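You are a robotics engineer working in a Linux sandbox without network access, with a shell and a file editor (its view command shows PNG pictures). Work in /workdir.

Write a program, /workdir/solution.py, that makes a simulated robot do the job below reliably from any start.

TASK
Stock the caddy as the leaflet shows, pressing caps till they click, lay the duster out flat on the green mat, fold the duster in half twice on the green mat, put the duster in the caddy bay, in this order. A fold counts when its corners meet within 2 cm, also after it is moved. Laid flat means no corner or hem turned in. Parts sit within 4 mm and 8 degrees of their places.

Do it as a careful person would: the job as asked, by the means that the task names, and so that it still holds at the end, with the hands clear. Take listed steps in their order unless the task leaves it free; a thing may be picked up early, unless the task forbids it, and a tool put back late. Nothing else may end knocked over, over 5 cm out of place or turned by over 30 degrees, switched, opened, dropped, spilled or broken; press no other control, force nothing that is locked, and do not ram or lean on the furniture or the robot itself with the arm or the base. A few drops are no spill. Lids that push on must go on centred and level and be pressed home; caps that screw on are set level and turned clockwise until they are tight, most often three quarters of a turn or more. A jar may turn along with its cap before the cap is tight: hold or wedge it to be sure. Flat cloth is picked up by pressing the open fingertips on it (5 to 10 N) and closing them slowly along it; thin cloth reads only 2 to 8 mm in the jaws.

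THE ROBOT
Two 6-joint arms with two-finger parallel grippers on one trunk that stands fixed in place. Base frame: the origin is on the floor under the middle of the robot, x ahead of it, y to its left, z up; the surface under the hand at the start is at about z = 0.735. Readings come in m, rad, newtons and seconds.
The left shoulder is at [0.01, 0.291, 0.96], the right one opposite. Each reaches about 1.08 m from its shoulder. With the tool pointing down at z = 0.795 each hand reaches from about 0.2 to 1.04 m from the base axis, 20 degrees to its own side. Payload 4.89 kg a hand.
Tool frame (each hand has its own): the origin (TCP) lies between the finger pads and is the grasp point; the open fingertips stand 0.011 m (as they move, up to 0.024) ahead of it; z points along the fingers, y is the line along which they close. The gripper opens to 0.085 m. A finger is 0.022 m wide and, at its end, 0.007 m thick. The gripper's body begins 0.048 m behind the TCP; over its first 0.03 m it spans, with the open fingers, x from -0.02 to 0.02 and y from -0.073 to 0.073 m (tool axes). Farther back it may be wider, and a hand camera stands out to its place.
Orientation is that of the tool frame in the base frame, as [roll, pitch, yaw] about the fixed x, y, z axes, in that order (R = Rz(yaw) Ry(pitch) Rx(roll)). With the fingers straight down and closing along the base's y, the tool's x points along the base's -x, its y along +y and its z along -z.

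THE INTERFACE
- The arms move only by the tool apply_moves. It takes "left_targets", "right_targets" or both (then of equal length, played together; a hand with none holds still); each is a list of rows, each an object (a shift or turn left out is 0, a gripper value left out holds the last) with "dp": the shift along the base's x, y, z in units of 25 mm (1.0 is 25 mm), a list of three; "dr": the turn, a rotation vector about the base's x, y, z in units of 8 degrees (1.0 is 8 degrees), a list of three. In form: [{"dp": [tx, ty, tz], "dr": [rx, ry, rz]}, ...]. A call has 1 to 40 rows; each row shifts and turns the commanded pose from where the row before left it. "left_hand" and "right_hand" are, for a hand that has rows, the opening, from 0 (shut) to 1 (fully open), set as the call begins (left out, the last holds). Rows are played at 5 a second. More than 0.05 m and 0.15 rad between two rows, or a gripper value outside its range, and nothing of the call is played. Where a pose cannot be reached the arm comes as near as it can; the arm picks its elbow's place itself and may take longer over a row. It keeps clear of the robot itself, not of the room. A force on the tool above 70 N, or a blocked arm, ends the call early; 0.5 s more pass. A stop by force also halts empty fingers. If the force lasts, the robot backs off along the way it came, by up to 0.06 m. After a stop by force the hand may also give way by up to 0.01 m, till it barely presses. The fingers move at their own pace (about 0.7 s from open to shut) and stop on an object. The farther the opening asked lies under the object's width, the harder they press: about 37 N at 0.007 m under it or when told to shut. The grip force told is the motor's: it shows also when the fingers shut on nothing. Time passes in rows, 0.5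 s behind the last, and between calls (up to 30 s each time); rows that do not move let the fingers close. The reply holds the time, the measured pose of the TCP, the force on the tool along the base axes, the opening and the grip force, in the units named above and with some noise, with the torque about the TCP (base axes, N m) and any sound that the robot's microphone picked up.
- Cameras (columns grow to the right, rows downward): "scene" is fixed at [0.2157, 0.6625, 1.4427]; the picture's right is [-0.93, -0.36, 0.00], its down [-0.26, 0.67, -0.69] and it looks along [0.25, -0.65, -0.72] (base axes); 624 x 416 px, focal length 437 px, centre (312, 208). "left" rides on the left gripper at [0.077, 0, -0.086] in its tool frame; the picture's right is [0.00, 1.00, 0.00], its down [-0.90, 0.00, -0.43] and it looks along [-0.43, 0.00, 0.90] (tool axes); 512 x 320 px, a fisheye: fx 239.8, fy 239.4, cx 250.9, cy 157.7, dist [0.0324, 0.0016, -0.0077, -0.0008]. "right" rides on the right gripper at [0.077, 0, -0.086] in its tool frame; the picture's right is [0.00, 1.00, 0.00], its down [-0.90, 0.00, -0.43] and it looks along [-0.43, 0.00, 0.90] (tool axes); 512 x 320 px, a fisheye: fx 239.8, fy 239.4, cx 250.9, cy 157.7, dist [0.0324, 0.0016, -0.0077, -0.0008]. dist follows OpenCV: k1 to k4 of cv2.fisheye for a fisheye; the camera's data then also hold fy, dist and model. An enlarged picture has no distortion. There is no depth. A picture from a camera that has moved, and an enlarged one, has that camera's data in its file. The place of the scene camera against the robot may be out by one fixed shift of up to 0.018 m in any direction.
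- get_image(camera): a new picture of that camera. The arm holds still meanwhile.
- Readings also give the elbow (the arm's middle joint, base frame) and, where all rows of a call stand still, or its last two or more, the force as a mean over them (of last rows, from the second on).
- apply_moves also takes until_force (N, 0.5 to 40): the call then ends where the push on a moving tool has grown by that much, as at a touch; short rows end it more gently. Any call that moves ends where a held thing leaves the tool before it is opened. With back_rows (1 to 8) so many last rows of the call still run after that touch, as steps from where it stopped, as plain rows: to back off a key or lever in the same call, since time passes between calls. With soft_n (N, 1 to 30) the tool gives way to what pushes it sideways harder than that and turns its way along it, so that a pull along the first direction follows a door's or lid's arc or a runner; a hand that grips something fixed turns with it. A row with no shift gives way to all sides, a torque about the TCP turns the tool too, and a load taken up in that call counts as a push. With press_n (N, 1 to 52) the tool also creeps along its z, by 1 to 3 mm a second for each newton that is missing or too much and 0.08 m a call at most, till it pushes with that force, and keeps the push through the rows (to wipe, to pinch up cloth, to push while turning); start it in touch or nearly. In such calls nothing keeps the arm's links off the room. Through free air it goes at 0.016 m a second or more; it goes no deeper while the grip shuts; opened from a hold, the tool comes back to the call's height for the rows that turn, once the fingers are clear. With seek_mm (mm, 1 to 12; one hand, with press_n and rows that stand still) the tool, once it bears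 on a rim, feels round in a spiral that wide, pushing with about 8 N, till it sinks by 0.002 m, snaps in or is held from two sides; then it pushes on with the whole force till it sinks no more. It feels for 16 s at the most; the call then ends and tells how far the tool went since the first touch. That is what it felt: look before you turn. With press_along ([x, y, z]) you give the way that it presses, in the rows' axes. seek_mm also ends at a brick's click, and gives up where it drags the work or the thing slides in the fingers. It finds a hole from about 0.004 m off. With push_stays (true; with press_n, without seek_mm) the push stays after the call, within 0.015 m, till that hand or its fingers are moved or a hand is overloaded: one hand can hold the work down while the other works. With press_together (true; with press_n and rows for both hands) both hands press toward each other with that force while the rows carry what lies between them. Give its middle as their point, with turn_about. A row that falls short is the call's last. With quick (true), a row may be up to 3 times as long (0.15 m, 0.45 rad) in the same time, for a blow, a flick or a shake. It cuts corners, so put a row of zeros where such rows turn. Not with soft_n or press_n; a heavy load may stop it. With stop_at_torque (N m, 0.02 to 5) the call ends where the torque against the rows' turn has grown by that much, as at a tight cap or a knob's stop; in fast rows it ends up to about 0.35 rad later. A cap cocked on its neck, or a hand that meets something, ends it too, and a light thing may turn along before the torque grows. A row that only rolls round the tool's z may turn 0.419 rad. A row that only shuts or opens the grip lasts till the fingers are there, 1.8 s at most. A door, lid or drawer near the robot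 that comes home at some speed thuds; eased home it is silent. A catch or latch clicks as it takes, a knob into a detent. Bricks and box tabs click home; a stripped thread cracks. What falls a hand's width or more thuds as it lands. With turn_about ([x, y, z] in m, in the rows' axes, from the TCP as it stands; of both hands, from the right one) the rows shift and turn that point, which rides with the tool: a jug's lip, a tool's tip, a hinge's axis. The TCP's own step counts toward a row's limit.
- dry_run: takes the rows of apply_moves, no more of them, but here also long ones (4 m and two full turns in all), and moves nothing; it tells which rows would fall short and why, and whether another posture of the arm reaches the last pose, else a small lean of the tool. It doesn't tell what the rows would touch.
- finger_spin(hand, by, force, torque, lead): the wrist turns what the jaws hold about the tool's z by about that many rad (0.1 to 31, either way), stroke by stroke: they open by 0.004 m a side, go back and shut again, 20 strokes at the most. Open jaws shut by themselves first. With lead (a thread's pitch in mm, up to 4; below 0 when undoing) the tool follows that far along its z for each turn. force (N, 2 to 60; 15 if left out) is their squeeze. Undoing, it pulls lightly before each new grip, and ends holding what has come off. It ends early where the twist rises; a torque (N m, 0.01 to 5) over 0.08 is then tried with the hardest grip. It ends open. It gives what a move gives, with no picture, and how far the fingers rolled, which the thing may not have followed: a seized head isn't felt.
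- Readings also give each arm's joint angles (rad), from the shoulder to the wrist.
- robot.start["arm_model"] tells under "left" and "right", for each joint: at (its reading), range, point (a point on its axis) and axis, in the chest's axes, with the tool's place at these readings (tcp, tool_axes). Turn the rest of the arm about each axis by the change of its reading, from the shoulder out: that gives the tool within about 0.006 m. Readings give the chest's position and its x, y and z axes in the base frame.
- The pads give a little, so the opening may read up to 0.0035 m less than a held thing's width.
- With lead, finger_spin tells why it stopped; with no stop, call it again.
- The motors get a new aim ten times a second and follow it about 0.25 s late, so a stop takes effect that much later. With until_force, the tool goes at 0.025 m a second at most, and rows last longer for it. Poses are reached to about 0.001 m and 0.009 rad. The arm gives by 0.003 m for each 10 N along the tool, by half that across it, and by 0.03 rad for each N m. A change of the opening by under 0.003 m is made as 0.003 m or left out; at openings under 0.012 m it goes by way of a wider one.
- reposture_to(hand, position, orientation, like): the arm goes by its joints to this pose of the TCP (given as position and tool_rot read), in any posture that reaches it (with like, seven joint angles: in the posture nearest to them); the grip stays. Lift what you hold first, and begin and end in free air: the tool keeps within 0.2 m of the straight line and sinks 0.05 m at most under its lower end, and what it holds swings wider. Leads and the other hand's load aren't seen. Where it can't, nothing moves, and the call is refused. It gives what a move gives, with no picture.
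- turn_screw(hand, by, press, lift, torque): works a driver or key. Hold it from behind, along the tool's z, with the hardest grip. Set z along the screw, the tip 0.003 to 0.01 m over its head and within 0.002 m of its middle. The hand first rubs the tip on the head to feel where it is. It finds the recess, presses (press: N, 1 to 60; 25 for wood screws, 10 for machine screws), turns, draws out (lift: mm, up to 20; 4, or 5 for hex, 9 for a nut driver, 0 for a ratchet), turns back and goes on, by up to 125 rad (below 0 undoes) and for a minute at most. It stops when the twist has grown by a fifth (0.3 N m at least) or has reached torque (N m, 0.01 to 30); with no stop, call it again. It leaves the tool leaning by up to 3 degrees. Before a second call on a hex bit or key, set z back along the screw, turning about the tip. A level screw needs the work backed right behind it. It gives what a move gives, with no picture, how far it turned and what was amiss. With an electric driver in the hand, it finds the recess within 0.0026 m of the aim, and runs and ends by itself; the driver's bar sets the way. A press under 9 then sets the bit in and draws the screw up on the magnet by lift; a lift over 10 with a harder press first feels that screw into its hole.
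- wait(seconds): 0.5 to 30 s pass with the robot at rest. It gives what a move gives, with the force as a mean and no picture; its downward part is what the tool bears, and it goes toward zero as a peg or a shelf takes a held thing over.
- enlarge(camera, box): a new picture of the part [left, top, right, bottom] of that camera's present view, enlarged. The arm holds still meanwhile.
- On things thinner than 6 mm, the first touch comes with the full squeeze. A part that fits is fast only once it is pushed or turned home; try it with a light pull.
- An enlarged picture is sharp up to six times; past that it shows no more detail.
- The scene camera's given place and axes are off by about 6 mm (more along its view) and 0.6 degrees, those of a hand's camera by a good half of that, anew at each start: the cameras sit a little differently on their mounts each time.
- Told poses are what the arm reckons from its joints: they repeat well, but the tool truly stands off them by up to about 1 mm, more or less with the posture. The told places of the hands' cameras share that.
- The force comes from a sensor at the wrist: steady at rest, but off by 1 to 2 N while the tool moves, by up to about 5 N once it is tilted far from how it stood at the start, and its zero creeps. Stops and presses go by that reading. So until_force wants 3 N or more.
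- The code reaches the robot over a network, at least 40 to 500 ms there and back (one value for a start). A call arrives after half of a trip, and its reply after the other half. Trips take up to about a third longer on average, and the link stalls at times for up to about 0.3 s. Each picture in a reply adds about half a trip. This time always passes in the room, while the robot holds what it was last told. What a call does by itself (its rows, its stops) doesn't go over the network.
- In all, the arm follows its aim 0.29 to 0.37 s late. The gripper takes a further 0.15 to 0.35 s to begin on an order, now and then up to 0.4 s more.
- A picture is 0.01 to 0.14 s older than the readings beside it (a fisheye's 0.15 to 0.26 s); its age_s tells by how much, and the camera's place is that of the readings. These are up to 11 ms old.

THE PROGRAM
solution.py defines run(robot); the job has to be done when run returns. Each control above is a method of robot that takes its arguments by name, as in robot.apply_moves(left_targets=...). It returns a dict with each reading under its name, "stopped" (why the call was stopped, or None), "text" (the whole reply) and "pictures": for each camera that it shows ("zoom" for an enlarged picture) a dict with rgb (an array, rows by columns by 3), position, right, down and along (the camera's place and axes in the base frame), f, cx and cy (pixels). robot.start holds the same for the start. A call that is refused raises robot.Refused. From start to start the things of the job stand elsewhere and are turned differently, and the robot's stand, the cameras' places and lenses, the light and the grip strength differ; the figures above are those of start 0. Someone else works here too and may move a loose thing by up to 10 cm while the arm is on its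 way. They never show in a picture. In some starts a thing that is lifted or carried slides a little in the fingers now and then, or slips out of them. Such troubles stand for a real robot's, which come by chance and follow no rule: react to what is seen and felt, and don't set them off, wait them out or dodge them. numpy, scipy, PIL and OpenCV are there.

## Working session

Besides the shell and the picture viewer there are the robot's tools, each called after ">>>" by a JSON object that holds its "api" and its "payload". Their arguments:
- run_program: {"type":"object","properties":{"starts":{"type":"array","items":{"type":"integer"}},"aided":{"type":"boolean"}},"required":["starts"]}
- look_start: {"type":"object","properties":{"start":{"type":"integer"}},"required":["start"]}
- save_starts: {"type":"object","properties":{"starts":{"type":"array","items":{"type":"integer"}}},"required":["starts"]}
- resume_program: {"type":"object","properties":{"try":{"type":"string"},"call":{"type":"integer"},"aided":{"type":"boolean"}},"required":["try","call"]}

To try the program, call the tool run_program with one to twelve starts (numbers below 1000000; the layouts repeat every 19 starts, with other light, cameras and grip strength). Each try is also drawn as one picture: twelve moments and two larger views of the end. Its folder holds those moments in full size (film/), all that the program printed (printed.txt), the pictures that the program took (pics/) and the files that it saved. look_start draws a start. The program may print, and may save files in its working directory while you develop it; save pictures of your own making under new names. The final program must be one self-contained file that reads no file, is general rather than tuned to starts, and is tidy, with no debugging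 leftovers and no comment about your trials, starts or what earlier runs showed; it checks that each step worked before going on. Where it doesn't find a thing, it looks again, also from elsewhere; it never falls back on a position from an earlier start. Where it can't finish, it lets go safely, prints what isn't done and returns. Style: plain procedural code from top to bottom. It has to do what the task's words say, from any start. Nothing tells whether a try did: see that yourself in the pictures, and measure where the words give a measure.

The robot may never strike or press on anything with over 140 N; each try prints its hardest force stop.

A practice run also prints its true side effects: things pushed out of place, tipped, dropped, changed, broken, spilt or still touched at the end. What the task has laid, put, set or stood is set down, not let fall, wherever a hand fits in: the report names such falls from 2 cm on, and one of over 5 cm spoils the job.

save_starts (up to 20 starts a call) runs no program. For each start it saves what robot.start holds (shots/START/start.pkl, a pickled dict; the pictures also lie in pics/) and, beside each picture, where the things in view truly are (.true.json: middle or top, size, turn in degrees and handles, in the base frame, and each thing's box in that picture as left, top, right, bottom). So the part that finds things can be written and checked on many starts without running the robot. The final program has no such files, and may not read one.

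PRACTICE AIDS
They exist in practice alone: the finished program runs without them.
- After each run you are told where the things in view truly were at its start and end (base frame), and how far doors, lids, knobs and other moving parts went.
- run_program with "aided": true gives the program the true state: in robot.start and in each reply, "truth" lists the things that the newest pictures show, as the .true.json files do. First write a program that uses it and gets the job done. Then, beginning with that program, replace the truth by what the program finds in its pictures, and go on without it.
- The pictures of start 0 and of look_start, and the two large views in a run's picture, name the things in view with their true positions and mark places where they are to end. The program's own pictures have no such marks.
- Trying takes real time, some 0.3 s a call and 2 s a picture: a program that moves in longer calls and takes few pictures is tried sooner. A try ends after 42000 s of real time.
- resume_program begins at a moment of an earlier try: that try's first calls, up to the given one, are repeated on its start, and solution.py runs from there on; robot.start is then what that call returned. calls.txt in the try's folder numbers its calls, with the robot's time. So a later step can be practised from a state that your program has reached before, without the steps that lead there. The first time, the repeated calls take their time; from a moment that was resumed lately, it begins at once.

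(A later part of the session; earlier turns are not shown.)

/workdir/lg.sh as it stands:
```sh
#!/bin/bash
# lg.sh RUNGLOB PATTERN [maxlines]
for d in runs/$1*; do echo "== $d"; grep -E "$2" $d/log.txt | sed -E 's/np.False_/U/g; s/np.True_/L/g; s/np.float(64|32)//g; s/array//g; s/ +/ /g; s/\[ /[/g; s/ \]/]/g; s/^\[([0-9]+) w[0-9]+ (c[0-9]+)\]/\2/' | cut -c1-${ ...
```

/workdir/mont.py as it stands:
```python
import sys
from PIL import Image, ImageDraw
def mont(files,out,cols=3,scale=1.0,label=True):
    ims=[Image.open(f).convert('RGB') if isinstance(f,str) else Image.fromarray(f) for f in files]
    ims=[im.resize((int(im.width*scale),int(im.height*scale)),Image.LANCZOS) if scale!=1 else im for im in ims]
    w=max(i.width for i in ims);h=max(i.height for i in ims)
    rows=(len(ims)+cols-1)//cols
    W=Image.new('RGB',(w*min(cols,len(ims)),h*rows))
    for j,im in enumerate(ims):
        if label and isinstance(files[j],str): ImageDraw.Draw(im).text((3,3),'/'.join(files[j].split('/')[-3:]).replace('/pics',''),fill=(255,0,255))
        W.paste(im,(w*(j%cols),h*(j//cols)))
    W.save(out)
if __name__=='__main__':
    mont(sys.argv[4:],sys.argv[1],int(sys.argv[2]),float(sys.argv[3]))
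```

```bash
cd /workdir && cat src/p2_parts.py
```

```text
# ---------------------------------------------------------------- shapes of the rigid things

def turned(*pieces):
    """A round thing as convex pieces, each given by its paint and its (height, radius) steps in mm."""
    circle = np.array([heading(k * np.pi / 12) for k in range(24)])
    return [(name, np.vstack([r * circle + z * UP for z, r in steps]) / 1000) for name, *steps in pieces]


def block(xs, ys, zs):
    return np.array([[x, y, z] for x in xs for y in ys for z in zs]) / 1000


# lead: how far it slides into its place. grip and waist: where to hold it standing and lying.
PARTS = {
    "bottle": dict(socket=0, lead=0.014, grip=0.058, waist=0.040, width=0.034, shape=turned(
        (None, (0, 17), (22, 17)), ("teal", (22, 17), (60, 17)), (None, (60, 17), (68, 17), (72.5, 13)),
        ("black", (72.5, 6.5), (82, 6.3), (88, 5)))),
    "bottle cap": dict(socket=0, lead=0.016, onto="bottle", seat=0.0725, grip=0.028, waist=0.0125, width=0.027, shape=turned(
        ("teal", (0, 13.3), (21.5, 13.3), (25, 11.5)))),
    "tube": dict(socket=1, lead=0.014, grip=0.055, waist=0.033, width=0.028, shape=turned(
        (None, (0, 14), (23, 14)), ("red", (23, 14), (50, 14)), (None, (50, 14), (57, 14)),
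        (None, (57, 11.5), (64, 11.5), (70, 9)))),
    "tube cap": dict(socket=1, lead=0.013, onto="tube", seat=0.057, grip=0.027, waist=0.010, width=0.031, shape=turned(
        ("red", (0, 15.4), (18.5, 15.4), (20, 14.5)))),
    "brush": dict(socket=2, lead=0.014, grip=0.071, waist=0.024, width=0.021, shape=turned(
        ("brown", (0, 11), (39, 11)), ("brown", (39, 11), (42, 14), (45, 14)), (None, (45, 10.3), (56.5, 10.3)),
        ("black", (56.5, 10.2), (70, 10.2), (79, 9.3)))),
    "brush cap": dict(socket=2, lead=0.035, onto="brush", seat=0.045, grip=0.036, waist=0.020, width=0.028, shape=turned(
        ("green", (0, 14), (37.5, 14), (40, 12.5)))),
    "blower": dict(socket=3, lead=0.014, grip=0.061, waist=0.046, width=0.042, shape=turned(
        ("orange", (0, 13.3), (18, 13.3)),
        ("orange", (18, 13.3), (27, 18.5), (37, 21), (46, 21.5), (56, 19.8), (66, 15), (72.5, 4.5)),
        ("black", (72.5, 4.3), (104, 2)))),
}

# The caddy's own axes start under the middle of the bay, with x toward the sockets.
SOCKETS = np.array([[125.7, 74.0, 6.0], [125.7, 26.0, 6.0], [125.7, -18.2, 6.0], [125.7, -68.3, 6.0]]) / 1000
CADDY = [("blue", block((-101, 101), (-101, 101), (0, 24.8))), ("blue", block((101, 150), (-101, 101), (0, 5))),
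         *[("blue", turned((None, (0, radius), (14, radius)))[0][1] + socket)
           for socket, radius in zip(SOCKETS, (21, 18, 15, 17.5))]]

# Ways in which a fit may shift and turn a thing.
SHIFT_X, SHIFT_Y, SHIFT_Z, TURN_X, TURN_Y, TURN_Z = np.eye(6)


# ---------------------------------------------------------------- fitting shapes to pictures

def thing(shape, place, axes):
    return {"shape": shape, "place": np.array(place, float), "axes": axes}


def nudged(item, change):
    return thing(item["shape"], item["place"] + change[:3], Rotation.from_rotvec(change[3:]).as_matrix() @ item["axes"])


def point_of(item, own):
    return item["place"] + own @ item["axes"].T


def paints_of(item):
    return sorted({name for name, _ in item["shape"] if name})


def mask_of(view, name):
    """Where the picture shows that paint; the lettering on the labels is filled in."""
    if name not in view:
        view[name] = paint(view["colour"], name)
        if name in ("teal", "red"):
            across = 1 + 2 * round(0.0012 * len(view[name]) / view["size"])
            brush = cv2.getStructuringElement(cv2.MORPH_ELLIPSE, (across, across))
            view[name] = cv2.morphologyEx(view[name].astype(np.uint8), cv2.MORPH_CLOSE, brush) > 0
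    return view[name]


def beyond(view, item, name, pixels):
    """How far, in mm, each pixel lies outside what the thing would show of that paint."""
    eye = (view["origin"] - item["place"]) @ item["axes"][:, 2]
    outside = np.full(len(pixels), 1e3)
    for own_name, points in sorted(item["shape"], key=lambda piece: -abs(piece[1][:, 2].mean() - eye)):
        sides = ConvexHull(project(view, point_of(item, points))).equations
        off = (pixels @ sides[:, :2].T + sides[:, 2]).max(1)
        outside = np.minimum(outside, off) if own_name == name else np.maximum(outside, -off)
    depth = (point_of(item, item["shape"][-1][1].mean(0) / 2) - view["origin"]) @ view["axes"][:, 2]
    return outside * 1000 * depth / view["f"]


def borders(view, item, within):
    """For each of the thing's paints, the pixels on that paint's border close to where it is expected."""
    found = []
    for name in paints_of(item):
        mask = mask_of(view, name)
        border = ndimage.binary_dilation(mask) & ~ndimage.binary_erosion(mask, border_value=1)
        pixels = np.argwhere(border)[:, ::-1].astype(float)
        pixels = pixels[np.abs(beyond(view, item, name, pixels)) < within]
        found.append((name, pixels[::1 + len(pixels) // 300]))
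    return found


def fit(views, item, freedoms, reach=8.0):
    """Move the thing, in the ways that it is free to, until its outlines lie on those in the pictures."""
    ways = np.array(freedoms) * [1e-3, 1e-3, 1e-3, 0.02, 0.02, 0.02]
    for within in (reach, reach / 2.5, reach / 6):
        seen = [(view, *border) for view in views for border in borders(view, item, within)]

        def misses(amounts):
            moved = nudged(item, amounts @ ways)
            return np.concatenate([0.05 * amounts, *(beyond(view, moved, name, pixels) for view, name, pixels in seen)])

        best = least_squares(misses, np.zeros(len(ways)), loss="cauchy", f_scale=within / 4, max_nfev=12)
        item = nudged(item, best.x @ ways)
    return item


def pixels_round(view, item):
    corners = project(view, point_of(item, np.vstack([points for _, points in item["shape"]])))
    low, high = corners.min(0), corners.max(0)
    return np.stack(np.meshgrid(*np.linspace(1.2 * low - 0.2 * high, 1.2 * high - 0.2 * low, 48).T), -1).reshape(-1, 2)


def likeness(views, item):
    """From 0 to 1, how well the pictures show the thing at that place."""
    common = either = 0
    for view in views:
        pixels = pixels_round(view, item)
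        for name in paints_of(item):
            painted = sample(mask_of(view, name).astype(np.uint8), pixels[None])[0] > 0
            off = beyond(view, item, name, pixels)
            common += (painted & (off < 0)).sum()
            either += ((off < 0) | (painted & (off < 5))).sum()
    return common / max(either, 1)


def floor_at(point):
    """The height of the table, or of the bay's floor if the point is over it."""
    caddy = bot["caddy"]
    own = (point - caddy["place"]) @ caddy["axes"]
    return caddy["place"][2] + 0.006 if np.abs(own[:2]).max() < 0.096 else TABLE


def lying_axes(way):
    return np.array([-UP, heading(way + np.pi / 2), heading(way)]).T


def lies(item):
    return abs(item["axes"][2, 2]) < 0.7


def middle_of(item):
    return point_of(item, item["shape"][-1][1][:, 2].max() / 2 * UP)


def refit(views, item, reach=8.0):
    """The part fitted anew where it rests, with its likeness."""
    item = fit(views, item, [SHIFT_X, SHIFT_Y, TURN_Z] if lies(item) else [SHIFT_X, SHIFT_Y], reach)
    return dict(item, likeness=likeness(views, item))


def centred_on(view, item, name, pixel):
    """The thing slid along the table until what it shows of that paint is centred on the pixel."""
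    pixels = pixels_round(view, item)
    shown = pixels[beyond(view, item, name, pixels) < 0.5]
    if len(shown) == 0:
        return item
    z = middle_of(item)[2]
    return dict(item, place=item["place"] + on_level(view, pixel, z) - on_level(view, shown.mean(0), z))


def sightings(views, name):
    """Every patch of the part's paint in the first view, taken as that part standing and as that part lying."""
    view, shape = views[0], PARTS[name]["shape"]
    main = next(paint_name for paint_name, _ in shape if paint_name)
    height, radius = shape[-1][1][:, 2].max(), max(points[:, 0].max() for _, points in shape)
    labels, count = ndimage.label(ndimage.binary_closing(mask_of(view, main), iterations=3))
    found = []
    for k in range(1, count + 1):
        pixels = np.argwhere(labels == k)[:, ::-1]
        spot = on_level(view, pixels.mean(0), TABLE + height / 2)
        if not 0.6e-4 < len(pixels) * (length(spot - view["origin"]) / view["f"]) ** 2 < 35e-4:
            continue
        foot = at_height(spot, floor_at(spot))
        guesses = [thing(shape, foot + radius * UP - height / 2 * heading(way), lying_axes(way))
                   for way in np.arange(12) * np.pi / 6]
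        upright, *fallen = [centred_on(view, item, main, pixels.mean(0)) for item in [thing(shape, foot, np.eye(3)), *guesses]]
        found += [refit(views, upright), refit(views, max(fallen, key=lambda item: likeness(views, item)))]
    return found


# ---------------------------------------------------------------- finding the caddy and the parts

def locate_caddy(hand):
    """Look for the caddy from high up; its lettering tells which end is the bay."""
    for x, y in ((0.48, -0.05), (0.50, -0.25), (0.50, 0.15), (0.65, -0.10)):
        spot = np.array([x, y, TABLE])
        colour, places = plan_view(look_from(hand, spot, 0.55, 0.0, 0.15, field=1.5), spot, 0.33, TABLE + 0.015, 0.003)
        blue = largest(ndimage.binary_opening(paint(colour, "blue"), iterations=2))
        if blue.sum() < 1000:
            continue
        spot = places[blue].mean(0)
        view = look_from(hand, spot, 0.48, easy_yaw(hand, spot), 0.1)
        colour, places = plan_view(view, spot, 0.22, TABLE + 0.02, 0.002)
        blue = largest(ndimage.binary_opening(paint(colour, "blue"), iterations=2))
        if blue.sum() < 5000:
            continue
        centre, sides, angle = cv2.minAreaRect((places[blue][:, :2] * 1000).astype(np.float32))
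        way = np.radians(angle) + (np.pi / 2 if sides[1] > sides[0] else 0.0)
        ends = [thing(CADDY, at_height(np.array(centre) / 1000, TABLE + 0.001) - 0.0245 * heading(w), spin(w))
                for w in (way, way + np.pi)]
        letters = np.array([[[u, v, 0.006] for u in np.arange(-0.01, 0.01, 0.001) for v in np.arange(-0.03, 0.03, 0.001)]])
        caddy = min(ends, key=lambda end: sample(mask_of(view, "blue").astype(np.uint8),
                                                 project(view, point_of(end, letters))).sum())
        caddy = fit([view], caddy, [SHIFT_X, SHIFT_Y, TURN_Z], 16.0)
        log("caddy", caddy["place"].round(4), likeness([view], caddy))
        if likeness([view], caddy) > 0.75:
            bot["caddy"] = caddy
            return view
    raise RuntimeError("the caddy is not to be seen")


def calibrate(hand):
    """Find the camera's colour cast, and how it sits on the hand, from several looks at the caddy."""
    views = [locate_caddy(hand)]
    blue = np.median(views[0]["colour"][mask_of(views[0], "blue")], axis=0)
    bot["balance"][hand] = (np.array([0.737, 1.0, 1.328]) * blue[1] / blue).astype(np.float32)
    caddy = bot["caddy"]
    for swing, aside in ((-1.4, 0.06), (-0.4, -0.07), (0.4, 0.07), (1.4, -0.06)):
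        yaw = easy_yaw(hand, caddy["place"]) + swing
        spot = point_of(caddy, np.array([0.025, 0.0, 0.0])) + aside * heading(yaw + np.pi / 2) - 0.03 * heading(yaw)
        views.append(look_from(hand, spot, 0.30, yaw, 0.25, field=1.5))
    spread = np.array([0.003] * 3 + [0.006] * 3 + [0.02, 0.02, 0.0, 0.008, 0.008, 0.2])
    change = np.zeros(12)
    for within in (14.0, 5.0, 2.0):
        seen = [borders(corrected(view, change[:6]), nudged(caddy, change[6:]), within)[0][1] for view in views]

        def misses(amounts):
            moved = nudged(caddy, (amounts * spread)[6:])
            return np.concatenate([0.3 * amounts, *(beyond(corrected(view, (amounts * spread)[:6]), moved, "blue", pixels)
                                                    for view, pixels in zip(views, seen))])

        best = least_squares(misses, change / np.maximum(spread, 1e-9), loss="cauchy", f_scale=within / 4, max_nfev=15)
        change = best.x * spread
    log("calibrated", hand, (change * 1000).round(1), np.median(np.abs(best.fun)).round(2))
    bot["mount"][hand], bot["caddy"] = change[:6], nudged(caddy, change[6:])


def track_caddy():
    """Look at the caddy and fit it anew; False if the picture's blue does not keep to its outline."""
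    view = look("right", bot["caddy"]["place"], 0.40)
    caddy = fit([view], bot["caddy"], [SHIFT_X, SHIFT_Y, TURN_Z], 10.0)
    pixels = np.argwhere(largest(mask_of(view, "blue")))[::17, ::-1].astype(float)
    if len(pixels) < 200:
        return False
    off = beyond(view, caddy, "blue", pixels)
    log("track", ((caddy["place"] - bot["caddy"]["place"]) * 1000).round(1), (off > 2).mean().round(3), (np.abs(off) < 2).mean().round(3))
    if (off > 2).mean() > 0.015 or (np.abs(off) < 2).mean() < 0.01:
        return False
    bot["caddy"] = caddy
    return True


def socket_point(name, height=0.0):
    return point_of(bot["caddy"], SOCKETS[PARTS[name]["socket"]] + height * UP)


def inspect(name, spot):
    """Look at a spot from aslant and from above; the part if it is there, and the view from above."""
    yaw = easy_yaw("right", spot)
    views = [look_from("right", spot, 0.30, yaw, 0.5, field=0.5), look_from("right", spot, 0.33, yaw)]
    rivals = [other for other in PARTS if PARTS[other]["socket"] == PARTS[name]["socket"] and other not in bot["stocked"]]
    found = [(item["likeness"] - 0.02 * lies(item), other, item) for other in rivals for item in sightings(views, other)
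             if length((middle_of(item) - spot)[:2]) < 0.035]
    log("inspect", name, [(other, lies(item), round(merit, 2)) for merit, other, item in found])
    merit, other, item = max(found, key=lambda entry: entry[0], default=(0.0, None, None))
    return (item, views[1]) if other == name and merit > 0.5 else None


def find(name, guess=None):
    """Find a loose part: at the guess, then in the pictures at hand, then in new ones from all round."""
    found = guess is not None and inspect(name, guess)
    if found:
        return found
    lookouts = [(0.55, -0.30, 0.3), (0.38, -0.16, 1.2), (0.72, -0.16, 0.6), (0.72, -0.46, 0.0), (0.38, -0.46, -0.9),
                (0.55, -0.30, -1.2), (0.52, 0.05, 0.9), (0.35, -0.30, 2.0), (0.78, -0.30, 0.3), (0.55, -0.62, -0.5),
                (0.52, 0.25, 1.0), (0.55, -0.10, 2.0)]
    views, tried = list(bot["survey"]), []
    for lookout in [None, *lookouts]:
        if lookout:
            views = [look_from("right", np.array([*lookout[:2], 0.76]), 0.50, lookout[2], 0.55, field=0.85)]
            bot["survey"] = bot["survey"][-5:] + views
        seen = [(item["likeness"] * (0.55 if lies(item) and name != "brush cap" else 1.0), middle_of(item))
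                for view in views for item in sightings([view], name)]
        for merit, spot in sorted(seen, key=lambda entry: -entry[0]):
            taken = tried + [socket_point(other, 0.04) for other in bot["stocked"]]
< truncated lines 293-307 >
...m_filter(level, 3) > 0.25
    mat = ndimage.binary_dilation(paint(colour, "mat"), iterations=2)
    seen = ndimage.binary_erosion(brightness > 0, iterations=3)
    busy = (edges | (saturation > 0.45) | paint(colour, "blue") | paint(colour, "black")) & ~mat & seen
    if item:
        whole = dict(item, shape=[("any", points) for _, points in item["shape"]])
        busy &= beyond(view, whole, "any", project(view, places).reshape(-1, 2)).reshape(busy.shape) > 7
    log_picture("clutter", colour * (1 - 0.6 * busy[..., None]))
    return ndimage.gaussian_filter(busy + 0.2 * ~seen, 2.5), places[0, 0]


# The gripper's knuckles, body and camera, in the tool's axes.
HAND = np.vstack([block((-20, 0, 20), range(-70, 71, 14), (-48, -70)), block(range(40, 101, 15), (-22, 0, 22), (-66, -95)),
                  block(range(-40, 41, 20), range(-40, 41, 20), range(-95, -230, -25))])


def crowding(plan, where, opening):
    """How much of the clutter lies under the low parts of a hand at that pose."""
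    busy, corner = plan
    reach = opening * 500
    fingers = block((-11, 0, 11), (-reach - 10, -reach, reach, reach + 10), (20, 0, -20))
    points = where[:3] + np.vstack([fingers, HAND]) @ tool_axes(where).T
    lowness = np.clip((TABLE + 0.13 - points[:, 2]) / 0.1, 0, 1) ** 2 + 0.1 * (points[:, 2] < TABLE + 0.125)
    return lowness @ ndimage.map_coordinates(busy, ((corner - points)[:, :2] / 0.003).T, order=1, cval=0.2)


# ---------------------------------------------------------------- stocking the caddy

def grip_on(name, item, yaw, lean):
    if lies(item):
        return pose(point_of(item, PARTS[name]["waist"] * UP) + 0.015 * UP, yaw, lean)
    return pose(at_height(item["place"], floor_at(item["place"]) + PARTS[name]["grip"]), yaw, lean)


def way_to_grip(name, item, plan, opening):
    """The least crowded yaw that is in reach, with a lean where the upright hand does not get there."""
    easy = easy_yaw("right", item["place"])
    turns = np.arange(-2.2, 2.21, 0.2)
    if lies(item):
        turns = [turn for turn in wrap(bearing(item["axes"][:, 2]) - easy + np.array([0.0, np.pi])) if abs(turn) < 2.7]
    outward = unit(at_height(item["place"] - [0.06, -0.42, 0.0], 0.0)) * (1 if length(item["place"][:2]) > 0.6 else -1)
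    for slant in (0.0, 0.25, 0.45):
        ways = [(easy + turn, slant * np.sign(heading(easy + turn) @ outward)) for turn in turns
                if lies(item) or not slant or abs(heading(easy + turn) @ outward) > 0.7]
        ways.sort(key=lambda way: crowding(plan, grip_on(name, item, *way), opening) + 0.05 * abs(way[0] - easy))
        for way in ways[:6]:
            if reachable(*({"right": shifted(grip_on(name, item, *way), rise * UP)} for rise in (0.14, 0.07, 0.0))):
                return way
    raise RuntimeError(f"the {name} is out of reach")


def grasp(name, item, plan):
    """Close the right hand on the part from above and lift it; returns how it sits in the tool's axes."""
    part = PARTS[name]
    opening = min(OPEN, part["width"] + 0.026)
    yaw, lean = way_to_grip(name, item, plan, opening)
    move({"right": raised(grip_on(name, item, yaw, lean), 0.90)}, jaws={"right": opening})
    stay(["right"], 1)
    item = refit([look("right", middle_of(item), 0.13)], item)
    log("hover", name, round(item["likeness"], 2), "yaw", round(yaw, 1), lean, "crowd", round(crowding(plan, grip_on(name, item, yaw, lean), opening), 2))
    log_error(name, item)
    if item["likeness"] < 0.5:
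        return None
    if lies(item):
        yaw += wrap(bearing(item["axes"][:, 2]) - yaw, np.pi)
    goal = grip_on(name, item, yaw, lean)
    move({"right": raised(goal, goal[2] + (0.9 - goal[2]) * 0.7)}, step=0.02)
    there = not feel({"right": goal}, 5) and refit([look("right", middle_of(item), 0.12)], item)
    log("down", there and (round(there["likeness"], 2), ((there["place"] - item["place"]) * 1000).round(1)))
    if there and there["likeness"] > 0.45 and length(there["place"] - item["place"]) < 0.004:
        set_jaws({"right": part["width"] - 0.008})
        log("gripped", gap("right"), bot["now"]["right_grip_force"])
        if bot["now"]["right_grip_force"] > 4 and gap("right") < part["width"] + 0.004:
            start = here("right")
            axes = tool_axes(start)
            own = thing(item["shape"], (item["place"] - start[:3]) @ axes * [1, 0, 1], axes.T @ item["axes"])
            kept = move({"right": shifted(start, 0.02 * UP)}, {"right": shifted(start, 0.135 * UP)}, step=0.03)
            return own if kept else None
    set_jaws({"right": opening})
    move({"right": raised(here("right"), CLEAR)})
    return None


def in_hand(own, where=None):
    where = here("right") if where is None else where
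    axes = tool_axes(where)
    return thing(own["shape"], where[:3] + axes @ own["place"], axes @ own["axes"])


def check_hold(name, own):
    """Look at what the hand holds; how it sits now, if it has clearly slid or swung between the pads."""
    held, start = in_hand(own), here("right")
    axes = tool_axes(start)
    view = look("right", middle_of(held), 0.12)
    swing = [*np.cross(axes[:, 1], held["place"] - start[:3]) * 20, *axes[:, 1]]
    best, merit = held, likeness([view], held) + 0.04
    for freedoms, doubt in (([-SHIFT_Z], 0.0), ([-SHIFT_Z, swing], 0.08)):
        fitted = fit([view], held, freedoms, 10.0)
        log("hold", round(likeness([view], held), 2), round(likeness([view], fitted), 2), ((middle_of(fitted) - middle_of(held)) @ axes * 1000).round(1), np.degrees(Rotation.from_matrix(fitted["axes"] @ held["axes"].T).as_rotvec() @ axes[:, 1]).round(1), gap("right"))
        if likeness([view], fitted) - doubt > merit:
            best, merit = fitted, likeness([view], fitted)
    log_held(name, held)
    return thing(own["shape"], (best["place"] - start[:3]) @ axes, axes.T @ best["axes"])


def pose_to_set(own, point, yaw):
    """The pose at which the held part stands upright with its foot at the point."""
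    axis = own["axes"][:, 2]
    where = pose([0.0, 0.0, 0.0], yaw, np.arctan2(-axis[0], -axis[2]))
    where[:3] = point - in_hand(own, where)["place"]
    return where


def release(width):
    set_jaws({"right": width + 0.016})
    start = here("right")
    move({"right": shifted(start, 0.05 * UP)}, {"right": raised(start, CLEAR)}, step=0.03)


def clear_spots():
    """Free places, each with a yaw, for turning a part over; the freest first."""
    spots = []
    for centre in np.array([[0.50, -0.25, TABLE], [0.48, 0.12, TABLE]]):
        plan = clutter(look_from("right", centre, 0.58, 0.0, field=1.2), centre)
        for x in np.arange(-0.12, 0.16, 0.03):
            for y in np.arange(-0.15, 0.16, 0.03):
                for yaw in np.arange(-1.5, 2.0, 0.5):
                    spot = centre + [x, y, 0.025]
                    crowd = sum(crowding(plan, pose(spot, yaw, lean), width)
                                for lean, width in ((-0.8, 0.0), (0.0, OPEN), (0.8, 0.04)))
                    spots.append((crowd + 0.1 * length(spot - centre), spot, yaw))
        spots.sort(key=lambda entry: entry[0])
        log("spots", [(round(c, 2), p.round(2), y) for c, p, y in spots[:2]])
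        if spots[0][0] < 0.05:
            break
    return [(spot, yaw) for _, spot, yaw in spots[:40]]


def stand_up(name, own, spots):
    """Set the held part down in a free place, grip it aslant and give it a quarter turn."""
    part = PARTS[name]
    sense = -1 if own["axes"][0, 2] > 0.7 else 1

    def leaning(spot, yaw, lean):
        where = pose([0.0, 0.0, 0.0], yaw, sense * lean * np.pi / 4)
        where[:3] = spot - 0.015 * tool_axes(where)[:, 2]
        return {"right": where}

    for spot, yaw in spots:
        if reachable(leaning(spot + 0.15 * UP, yaw, 0), leaning(spot, yaw, -1), leaning(spot + 0.05 * UP, yaw, 1)):
            break
    else:
        raise RuntimeError(f"there is no room to turn the {name} over")
    if not move({"right": pose(at_height(spot, 0.90), yaw)}, {"right": pose(spot + 0.045 * UP, yaw)}):
        return spot
    feel({"right": pose(at_height(spot, TABLE + 0.02), yaw)}, 4)
    spot = at_height(spot, TABLE + max(0.018, part["width"] / 2 + 0.003))
    log("laid", spot.round(4), force("right"), sense)
    set_jaws({"right": part["width"] + 0.008})
    if not play(route([leaning(spot, yaw, -k / 4) for k in range(1, 5)], turn=0.1), until_force=10):
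        set_jaws({"right": part["width"] - 0.008})
        log("regrip", gap("right"))
        aloft = at_height(spot, TABLE + part["waist"] + 0.025)
        if move(*(leaning(aloft, yaw, k / 2) for k in range(-2, 3)), turn=0.1):
            feel(leaning(at_height(spot, TABLE + 0.008), yaw, 1), 4)
        log("stood", here("right")[2].round(4), force("right"))
    set_jaws({"right": part["width"] + 0.02})
    move({"right": shifted(here("right"), 0.06 * UP - 0.04 * tool_axes(here("right"))[:, 2])},
         {"right": pose(at_height(spot, CLEAR), yaw)}, step=0.03)
    return spot


def open_end_first(item):
    """The lying cap with its axis pointing away from the end that shows the dark bore."""
    middle, easy = middle_of(item), easy_yaw("right", item["place"])
    flipped = thing(item["shape"], 2 * middle - item["place"], spin(np.pi) @ item["axes"])
    best = (0.0, item)
    for facing, other in ((item, flipped), (flipped, item)):
        toward = bearing(facing["axes"][:, 2])
        if best[0] > 0.8 or not reachable({"right": viewpoint(middle, 0.3, easy, 0.6, toward)}):
            continue
        view = look_from("right", middle, 0.3, easy, 0.6, toward, 0.35)
        facing = refit([view], facing)
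        disc = np.array([[[x, y, 0.0] for x in (-0.004, -0.002, 0.0, 0.002) for y in (-0.003, 0.0, 0.003)]])
        end, side = [np.median(sample(view["colour"], project(view, points)).max(-1))
                     for points in (point_of(facing, disc), middle + 0.013 * UP + disc)]
        log("end", round(facing["likeness"], 2), round(end / side, 2))
        best = max(best, (facing["likeness"], facing if end < 0.52 * side else other), key=lambda entry: entry[0])
    return best[1]


def pick_up(name):
    """Get the part into the right hand, upright; returns how it sits there."""
    guess = None
    for _ in range(8):
        item, view = find(name, guess)
        guess = middle_of(item)
        plan = clutter(view, guess, item)
        if lies(item) and "onto" in PARTS[name]:
            item = open_end_first(item)
        spots = clear_spots() if lies(item) else None
        own = grasp(name, item, plan)
        if own and spots:
            guess = stand_up(name, own, spots)
        elif own:
            return own
    raise RuntimeError(f"the {name} can't be picked up")


def row_yaw():
    """A yaw at which the fingers close across the row of sockets."""
    easy = easy_yaw("right", bot["caddy"]["place"])
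    return easy + wrap(bearing(bot["caddy"]["axes"][:, 1]) - easy, np.pi)


def hover_over_socket(name, own):
    """Carry the part over its socket and see where the caddy is now; False if the part is lost on the way."""
    for _ in range(3):
        start = here("right")
        over = pose_to_set(own, at_height(socket_point(name), 0.875), row_yaw())
        if not move({"right": shifted(start, UP * max(0.0, over[2] - start[2]))}, {"right": over}, ease=0.3):
            return False
        stay(["right"], 1)
        if track_caddy():
            return True
        locate_caddy("right")
    raise RuntimeError("the caddy can't be made out")


def put_in(name, own):
    """Set the held part into its socket, or the held cap onto its part."""
    part = PARTS[name]
    seat = part.get("seat", 0.0)
    for aside in ((0.0, 0.0), (0.0, 0.0), (0.003, 0.0), (-0.003, 0.0), (0.0, 0.003), (0.0, -0.003)):
        own = hover_over_socket(name, own) and check_hold(name, own)
        if not own:
            return False
        log_caddy(name)
        goal = pose_to_set(own, socket_point(name, seat) + spin(row_yaw()) @ [*aside, 0.0], row_yaw())
        if not move({"right": shifted(goal, (part["lead"] + 0.012) * UP)}, step=0.03):
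            return False
        feel({"right": shifted(goal, -0.004 * UP)}, 4)
        log("touch", ((here("right") - goal)[:3] * 1000).round(1), force("right"))
        for _ in range(5):
            before = here("right")[2]
            if before - goal[2] < 0.002 or gap("right") < 0.01:
                break
            stay(["right"], 4, press_n=10, soft_n=1, press_along=[0.0, 0.0, -1.0])
            log("ease", ((here("right") - goal)[:3] * 1000).round(1), force("right"))
            if before - here("right")[2] < 0.0003:
                break
        if gap("right") < 0.01:
            return False
        if here("right")[2] - goal[2] < 0.45 * part["lead"]:
            release(part["width"])
            return True
    raise RuntimeError(f"the {name} won't go into its place")


def press_cap(name):
    """Push on the cap's top with the shut fingertips, harder each time, until it clicks."""
    top = pose(socket_point(name, PARTS[name]["seat"] + PARTS[name]["shape"][-1][1][:, 2].max() + 0.024), row_yaw())
    move({"right": shifted(top, 0.05 * UP)}, {"right": shifted(top, 0.014 * UP)}, jaws={"right": 0.006}, step=0.03)
    clicks = bot["clicks"]
    feel({"right": shifted(top, -0.006 * UP)}, 4)
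    for newtons in (25, 35, 45, 52, 52):
        stay(["right"], 5, press_n=newtons)
        log("press", newtons, ((here("right") - top)[:3] * 1000).round(1), force("right"))
        if bot["clicks"] > clicks or here("right")[2] < top[2] - 0.005:
            break
    move({"right": shifted(here("right"), 0.05 * UP)}, step=0.03)


def in_place(name):
    """Look across the row of sockets: does the part stand in its place?"""
    part = PARTS[name]
    easy = easy_yaw("right", bot["caddy"]["place"])
    across = easy + wrap(bearing(bot["caddy"]["axes"][:, 0]) - easy, np.pi)
    go_and_face("right", socket_point(name, 0.04), 0.30, across, 0.5)
    if not track_caddy():
        locate_caddy("right")
        go_and_face("right", socket_point(name, 0.04), 0.30, across, 0.5)
    expected = thing(part["shape"], socket_point(name, part.get("seat", 0.0)), bot["caddy"]["axes"])
    view = look("right", middle_of(expected), 0.14)
    seen = refit([view], expected)
    log("in place?", name, round(seen["likeness"], 2), ((seen["place"] - expected["place"]) * 1000).round(1))
    return seen["likeness"] > 0.5 and length(seen["place"] - expected["place"]) < 0.004


def stock_caddy():
    for name, part in PARTS.items():
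        for _ in range(6):
            own = pick_up(name)
            clicks = bot["clicks"]
            if put_in(name, own) and in_place(name):
                break
        else:
            raise RuntimeError(f"the {name} is not in its place")
        if "onto" in part:
            press_cap(name)
            log("CLICKS", bot["clicks"] - clicks)
        bot["stocked"].append(name)
        log_placed(name)
```

```bash
cd /workdir && W=150 ./lg.sh 021 'edge lay|hems|pinched|span|flat|T view|STOP|Error|TXT' 60
```

```text
== runs/021_start0
c47 pinched [0.0072] [(0.7645)]
c59 hems [((-0.01153260969914971), np.int64(164))]
c66 pinched [0.0024] [(0.766)]
c69 span 0.202 [-0.2 -2.2 0.5] [0.5 3.1 0.7] 0.0024 0.0033
c81 T view 0.36 0.78 [[622, 37, 777], [481, 56, 752], [535, 279, 738], [498, 206, 738]]
c81 flat? 0.351 [0.246 0.165 0.237 0.082] [0.03 0.012 0.017 0.02]
c89 pinched [0.0033] [(0.7677)]
c100 hems [((-0.022964554146882043), np.int64(75)), ((-0.023533509122044254), np.int64(185))]
c107 pinched [0.0024] [(0.7653)]
c111 span 0.348 [-0.3 -2.6 0.7] [0. 4.9 0.4] 0.0024 0.0033
c123 T view 0.53 0.767 [[649, -9, 767], [478, 181, 739], [586, 372, 738], [434, 131, 740]]
c123 flat? 0.522 [0.261 0.342 0.066 0.284] [0.009 0.009 0.005 0.004]
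c123 edge lay flip 0.046 -0.004 0.012
c128 edge lay flip 0.046 -0.004 0.012
c141 pinched [0.0] [(0.7647)]
c147 T view 0.5 0.769 [[627, -12, 769], [478, 182, 740], [575, 364, 738], [439, 137, 740]]
c147 flat? 0.491 [0.247 0.337 0.074 0.264] [0.01 0.017 0.006 0.017]
c147 edge lay flip 0.046 -0.004 0.012
c157 pinched [0.0021, 0.0027] [(0.7654), (0.7629)]
c160 span 0.24 [-0.1 -0.8 0.1] [0.5 3.7 0.3] 0.0021 0.0027
c172 T view 0.97 0.755 [[357, -20, 738], [326, 266, 740], [612, 297, 750], [622, 32, 755]]
c172 flat? 0.975 [0.286 0.256 0.291 0.288] [0.005 0.004 0.033 0.004]
c172 edge lay flip 0.04 0.002 0
c180 STOP stopped in row 1 (left hand): the held thing left the tool; the commanded pose is now the measured one
c181 pinched [0.0021, 0.0012] [(0.7645), (0.7655)]
c184 span 0.252 [0. -1.4 -0.8] [0.3 4. -0.1] 0.0021 0.0009
c190 STOP stopped in row 11 (right hand): the held thing left the tool; the commanded pose is now the measured one
c196 T view 0.5 0.769 [[426, 85, 768], [374, 338, 738], [272, 295, 738], [336, 27, 748]]
c196 flat? 0.49 [0.279 0.07 0.299 0.186] [0.012 0.006 0.014 0.027]
c196 edge lay flip 0.04 0.002 0.012
c204 TXT left hand out of reach, approached as far as the arm can: row 4 (row 4: the arm would meet the robot's body; short by 0.005 m and 0.0 rad)
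c210 pinched [0.0015, 0.0024] [(0.7663), (0.7644)]
c213 span 0.244 [-1. -1.5 0.4] [0.9 3.8 -0.2] 0.0015 0.0024
c225 T view 0.97 0.754 [[351, -13, 743], [343, 277, 738], [628, 274, 754], [613, 26, 752]]
c225 flat? 0.977 [0.291 0.252 0.288 0.283] [0.007 0.005 0.036 0.007]
c225 edge lay flip 0.036 0.008 0.012
c235 STOP stopped in row 1 (left hand): the held thing left the tool; the commanded pose is now the measured one
c237 pinched [0.0024, 0.0021] [(0.7671), (0.7671)]
c240 span 0.244 [0.5 -2.5 0.] [1.3 4.4 -0.1] 0.0021 0.0021
c252 T view 0.97 0.765 [[606, 40, 765], [595, 285, 756], [320, 272, 738], [361, 1, 748]]
c252 flat? 0.977 [0.28 0.25 0.289 0.268] [0.011 0.007 0.033 0.008]
c252 edge lay flip 0.046 -0.004 0.012
c262 pinched [0.0024, 0.0024] [(0.7648), (0.7636)]
c265 span 0.23 [0. -0.5 -0.7] [1.2 3.3 -0.3] 0.0024 0.0024
c277 T view 0.98 0.753 [[356, -25, 738], [321, 259, 738], [607, 285, 752], [616, 35, 753]]
c277 flat? 0.992 [0.286 0.251 0.288 0.285] [0.006 0.005 0.037 0.009]
== runs/021_start1
c46 pinched [0.0028] [(0.7663)]
c58 hems []
c69 hems [((-0.020836420608684635), np.int64(7))]
c76 pinched [0.0025] [(0.7663)]
c80 span 0.316 [0.3 -3. -0.3] [-0.6 3.5 0.6] 0.0025 0.0028
c92 T view 0.35 0.77 [[720, 6, 740], [621, 230, 749], [677, 361, 738], [685, 192, 738]]
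c92 flat? 0.342 [0.369 0.047 0.346 0.051] [0.068 0.006 0.006 0.004]
c100 pinched [0.0053] [(0.7661)]
c111 hems [((-0.03221712287365942), np.int64(52))]
c117 STOP stopped in row 1 (left hand): the held thing left the tool; the commanded pose is now the measured one
c118 pinched [0.0015] [(0.7655)]
c121 span 0.362 [0.8 -1.9 -0.3] [0.1 3. 1.3] 0.0015 0.0019
c133 T view 0.41 0.761 [[733, 26, 742], [571, 204, 754], [694, 388, 752], [586, 158, 738]]
c133 flat? 0.407 [0.365 0.061 0.387 0.021] [0.117 0.013 0.025 0.003]
c141 pinched [0.0025] [(0.765)]
c152 hems []
c163 hems []
c174 hems []
c180 T view 0.19 0.844 [[551, -61, 742], [587, -128, 748], [527, -47, 742], [496, -79, 742]]
c180 flat? 0.108 [0.151 0.08 0.134 0.054] [0.039 0.017 0.007 0.004]
c188 pinched [0.0025] [(0.782)]
c199 hems [((-0.006152583994560931), np.int64(6))]
c210 T view 0.25 0.799 [[525, -73, 749], [590, -93, 744], [465, -47, 748], [510, -40, 751]]
c210 flat? 0.123 [0.187 0.015 0.178 0.073] [0.002 0.004 0.026 0.008]
c218 pinched [0.0093] [(0.7697)]
c229 hems []
c232 TXT heard: thud
c240 hems [((-0.019929173039859756), np.int64(7)), ((-0.017495078443714156), np.int64(117))]
c242 STOP stopped in row 8 (left hand): the force on the tool passed its limit at 76 N (the readings are from after the stop); the commanded pose is n
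 raise RuntimeError("an arm ran into something")
RuntimeError: an arm ran into something
== runs/021_start18
c45 pinched [0.0085] [(0.7642)]
c57 hems [((-0.035527307754805254), np.int64(99))]
c64 pinched [0.003] [(0.7651)]
c67 span 0.331 [0. -3.9 -0.8] [0.6 2.8 -0.4] 0.003 0.0085
c79 T view 0.45 0.78 [[571, 176, 745], [714, 44, 740], [636, 238, 739], [782, 361, 752]]
c79 flat? 0.438 [0.236 0.345 0.032 0.261] [0.016 0.023 0.003 0.022]
c79 edge lay flip 0.04 0.002 0.012
c89 pinched [0.0015, 0.003] [(0.7648), (0.7644)]
c92 span 0.205 [0.1 -3.5 -0.8] [0.6 2.2 -0.3] 0.0015 0.003
c104 T view 0.83 0.772 [[768, 265, 756], [764, 56, 738], [477, 63, 738], [480, 288, 738]]
c104 flat? 0.844 [0.289 0.242 0.291 0.249] [0.007 0.004 0.005 0.005]
c104 edge lay flip 0.036 0.008 0.012
c109 edge lay same 0.036 0.008 0.012
c119 pinched [0.003, 0.0033] [(0.7654), (0.7644)]
c122 span 0.248 [-0.4 -1.8 -0.9] [0.5 0.6 -0.4] 0.003 0.0033
c134 T view 0.84 0.761 [[535, 317, 743], [726, 283, 738], [740, 11, 752], [510, 25, 738]]
c134 flat? 0.843 [0.244 0.295 0.228 0.292] [0.003 0.014 0.004 0.004]
c134 edge lay flip 0.046 -0.004 0.012
c144 pinched [0.0019, 0.0019] [(0.7644), (0.7636)]
c147 span 0.245 [-0.7 -3.6 -0.2] [0.6 2.5 -0.3] 0.0019 0.0019
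c159 T view 1.0 0.75 [[772, 292, 738], [479, 304, 741], [470, 14, 748], [752, 20, 750]]
c159 flat? 0.995 [0.294 0.277 0.29 0.291] [0.014 0.003 0.008 0.005]
c159 edge lay flip 0.04 0.002 0
c168 pinched [0.0004, 0.0019] [(0.7647), (0.7636)]
c174 T view 1.0 0.75 [[766, 293, 738], [484, 286, 739], [470, 13, 739], [748, 21, 750]]
c174 flat? 0.991 [0.289 0.276 0.279 0.273] [0.014 0.004 0.018 0.015]
c174 edge lay same 0.04 0.002 0.012
c184 pinched [0.0015, 0.0022] [(0.7642), (0.7644)]
c187 span 0.232 [-1. -3.3 -0.8] [0.7 2.1 -0.1] 0.0015 0.0022
c199 T view 0.96 0.756 [[755, 274, 738], [493, 292, 751], [475, 11, 739], [741, 24, 740]]
c199 flat? 0.976 [0.25 0.292 0.269 0.285] [0.004 0.038 0.009 0.01]
== runs/021_start6
c45 pinched [0.0055] [(0.7677)]
c57 hems []
c68 hems [((-0.04133826281083846), np.int64(29))]
c75 pinched [0.0027] [(0.7661)]
c78 span 0.346 [-0.3 -4.1 -0.5] [-1.3 3.9 -0.2] 0.0025 0.0027
c90 T view 0.37 0.77 [[655, 144, 737], [500, 329, 739], [580, 492, 748], [513, 308, 738]]
c90 flat? 0.364 [0.376 0.044 0.358 0.035] [0.106 0.006 0.023 0.006]
c98 pinched [0.0025] [(0.7637)]
c109 hems []
c120 hems []
c131 hems []
c137 T view 0.31 0.793 [[449, 97, 778], [457, 195, 738], [566, 204, 755], [422, 138, 761]]
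c137 flat? 0.285 [0.107 0.199 0.128 0.148] [0.01 0.028 0.016 0.019]
c145 pinched [0.002] [(0.7852)]
c156 hems [((-0.014448249894048373), np.int64(106))]
c167 T view 0.19 0.841 [[388, 35, 743], [429, 108, 791], [432, 62, 765], [513, 121, 765]]
c167 flat? 0.145 [0.152 0.093 0.149 0.055] [0.002 0.006 0.023 0.006]
c175 pinched [0.0025] [(0.7773)]
c186 hems [((-0.029449328651336294), np.int64(-50))]
c193 pinched [0.0025] [(0.7665)]
c196 span 0.258 [0. -3.5 -0.1] [-1.7 3.8 -0.3] 0.0025 0.0025
c208 T view 0.57 0.765 [[570, 273, 742], [634, 249, 741], [425, 319, 741], [622, 470, 752]]
c208 flat? 0.564 [0.282 0.023 0.318 0.257] [0.053 0.006 0.026 0.003]
c208 edge lay flip 0.036 0.008 0.012
c213 edge lay flip 0.036 0.008 0.012
c226 pinched [0.0035] [(0.7657)]
c237 hems []
c248 hems [((-0.02326986947913835), np.int64(256))]
c255 pinched [0.0025] [(0.7673)]
c258 span 0.259 [0.3 -2.8 -0.5] [-1.1 3.7 -0.6] 0.0025 0.0035
c270 T view 0.61 0.77 [[581, 309, 743], [589, 172, 740], [406, 275, 748], [608, 466, 748]]
c270 flat? 0.605 [0.245 0.093 0.289 0.292] [0.01 0.007 0.02 0.017]
c270 edge lay flip 0.036 0.008 0.012
c280 pinched [0.002, 0.002] [(0.7671), (0.7652)]
c283 span 0.203 [-0.1 0.1 -0.8] [-0.1 0.5 0.2] 0.002 0.002
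c295 T view 0.77 0.773 [[407, 196, 761], [654, 222, 739], [650, 447, 741], [367, 420, 738]]
c295 flat? 0.763 [0.245 0.26 0.231 0.291] [0.023 0.016 0.034 0.014]
c295 edge lay flip 0.046 -0.004 0.012
c300 edge lay same 0.046 -0.004 0.012
c310 pinched [0.002, 0.0035] [(0.7665), (0.763)]
c313 span 0.218 [-0.3 -2.4 -0.6] [-0.5 2.8 -0.3] 0.002 0.0032
c325 T view 0.95 0.757 [[391, 157, 757], [656, 203, 738], [636, 452, 738], [355, 410, 738]]
c325 flat? 0.949 [0.262 0.285 0.256 0.291] [0.007 0.023 0.005 0.014]
c325 edge lay flip 0.04 0.002 0
c330 edge lay flip 0.04 0.002 0
c339 pinched [0.0025, 0.0] [(0.765), (0.7682)]
c345 T view 0.95 0.756 [[395, 156, 756], [656, 203, 738], [631, 455, 738], [365, 405, 738]]
c345 flat? 0.954 [0.278 0.28 0.261 0.262] [0.026 0.023 0.005 0.004]
```

```bash
cd /workdir && ls runs/021_start0/plan_*; python3 mont.py v/a.png 5 0.55 runs/021_start0/plan_*.png; python3 mont.py v/b.png 5 0.55 runs/021_start18/plan_*.png;  python3 mont.py v/c.png 6 0.45 runs/021_start6/plan_*.png; python3 mont.py v/d.png 6 0.45 runs/021_start1/plan_*.png
```

```text
runs/021_start0/plan_039.png
runs/021_start0/plan_058.png
runs/021_start0/plan_081.png
runs/021_start0/plan_099.png
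runs/021_start0/plan_123.png
runs/021_start0/plan_147.png
runs/021_start0/plan_172.png
runs/021_start0/plan_196.png
runs/021_start0/plan_225.png
runs/021_start0/plan_252.png
runs/021_start0/plan_277.png
```

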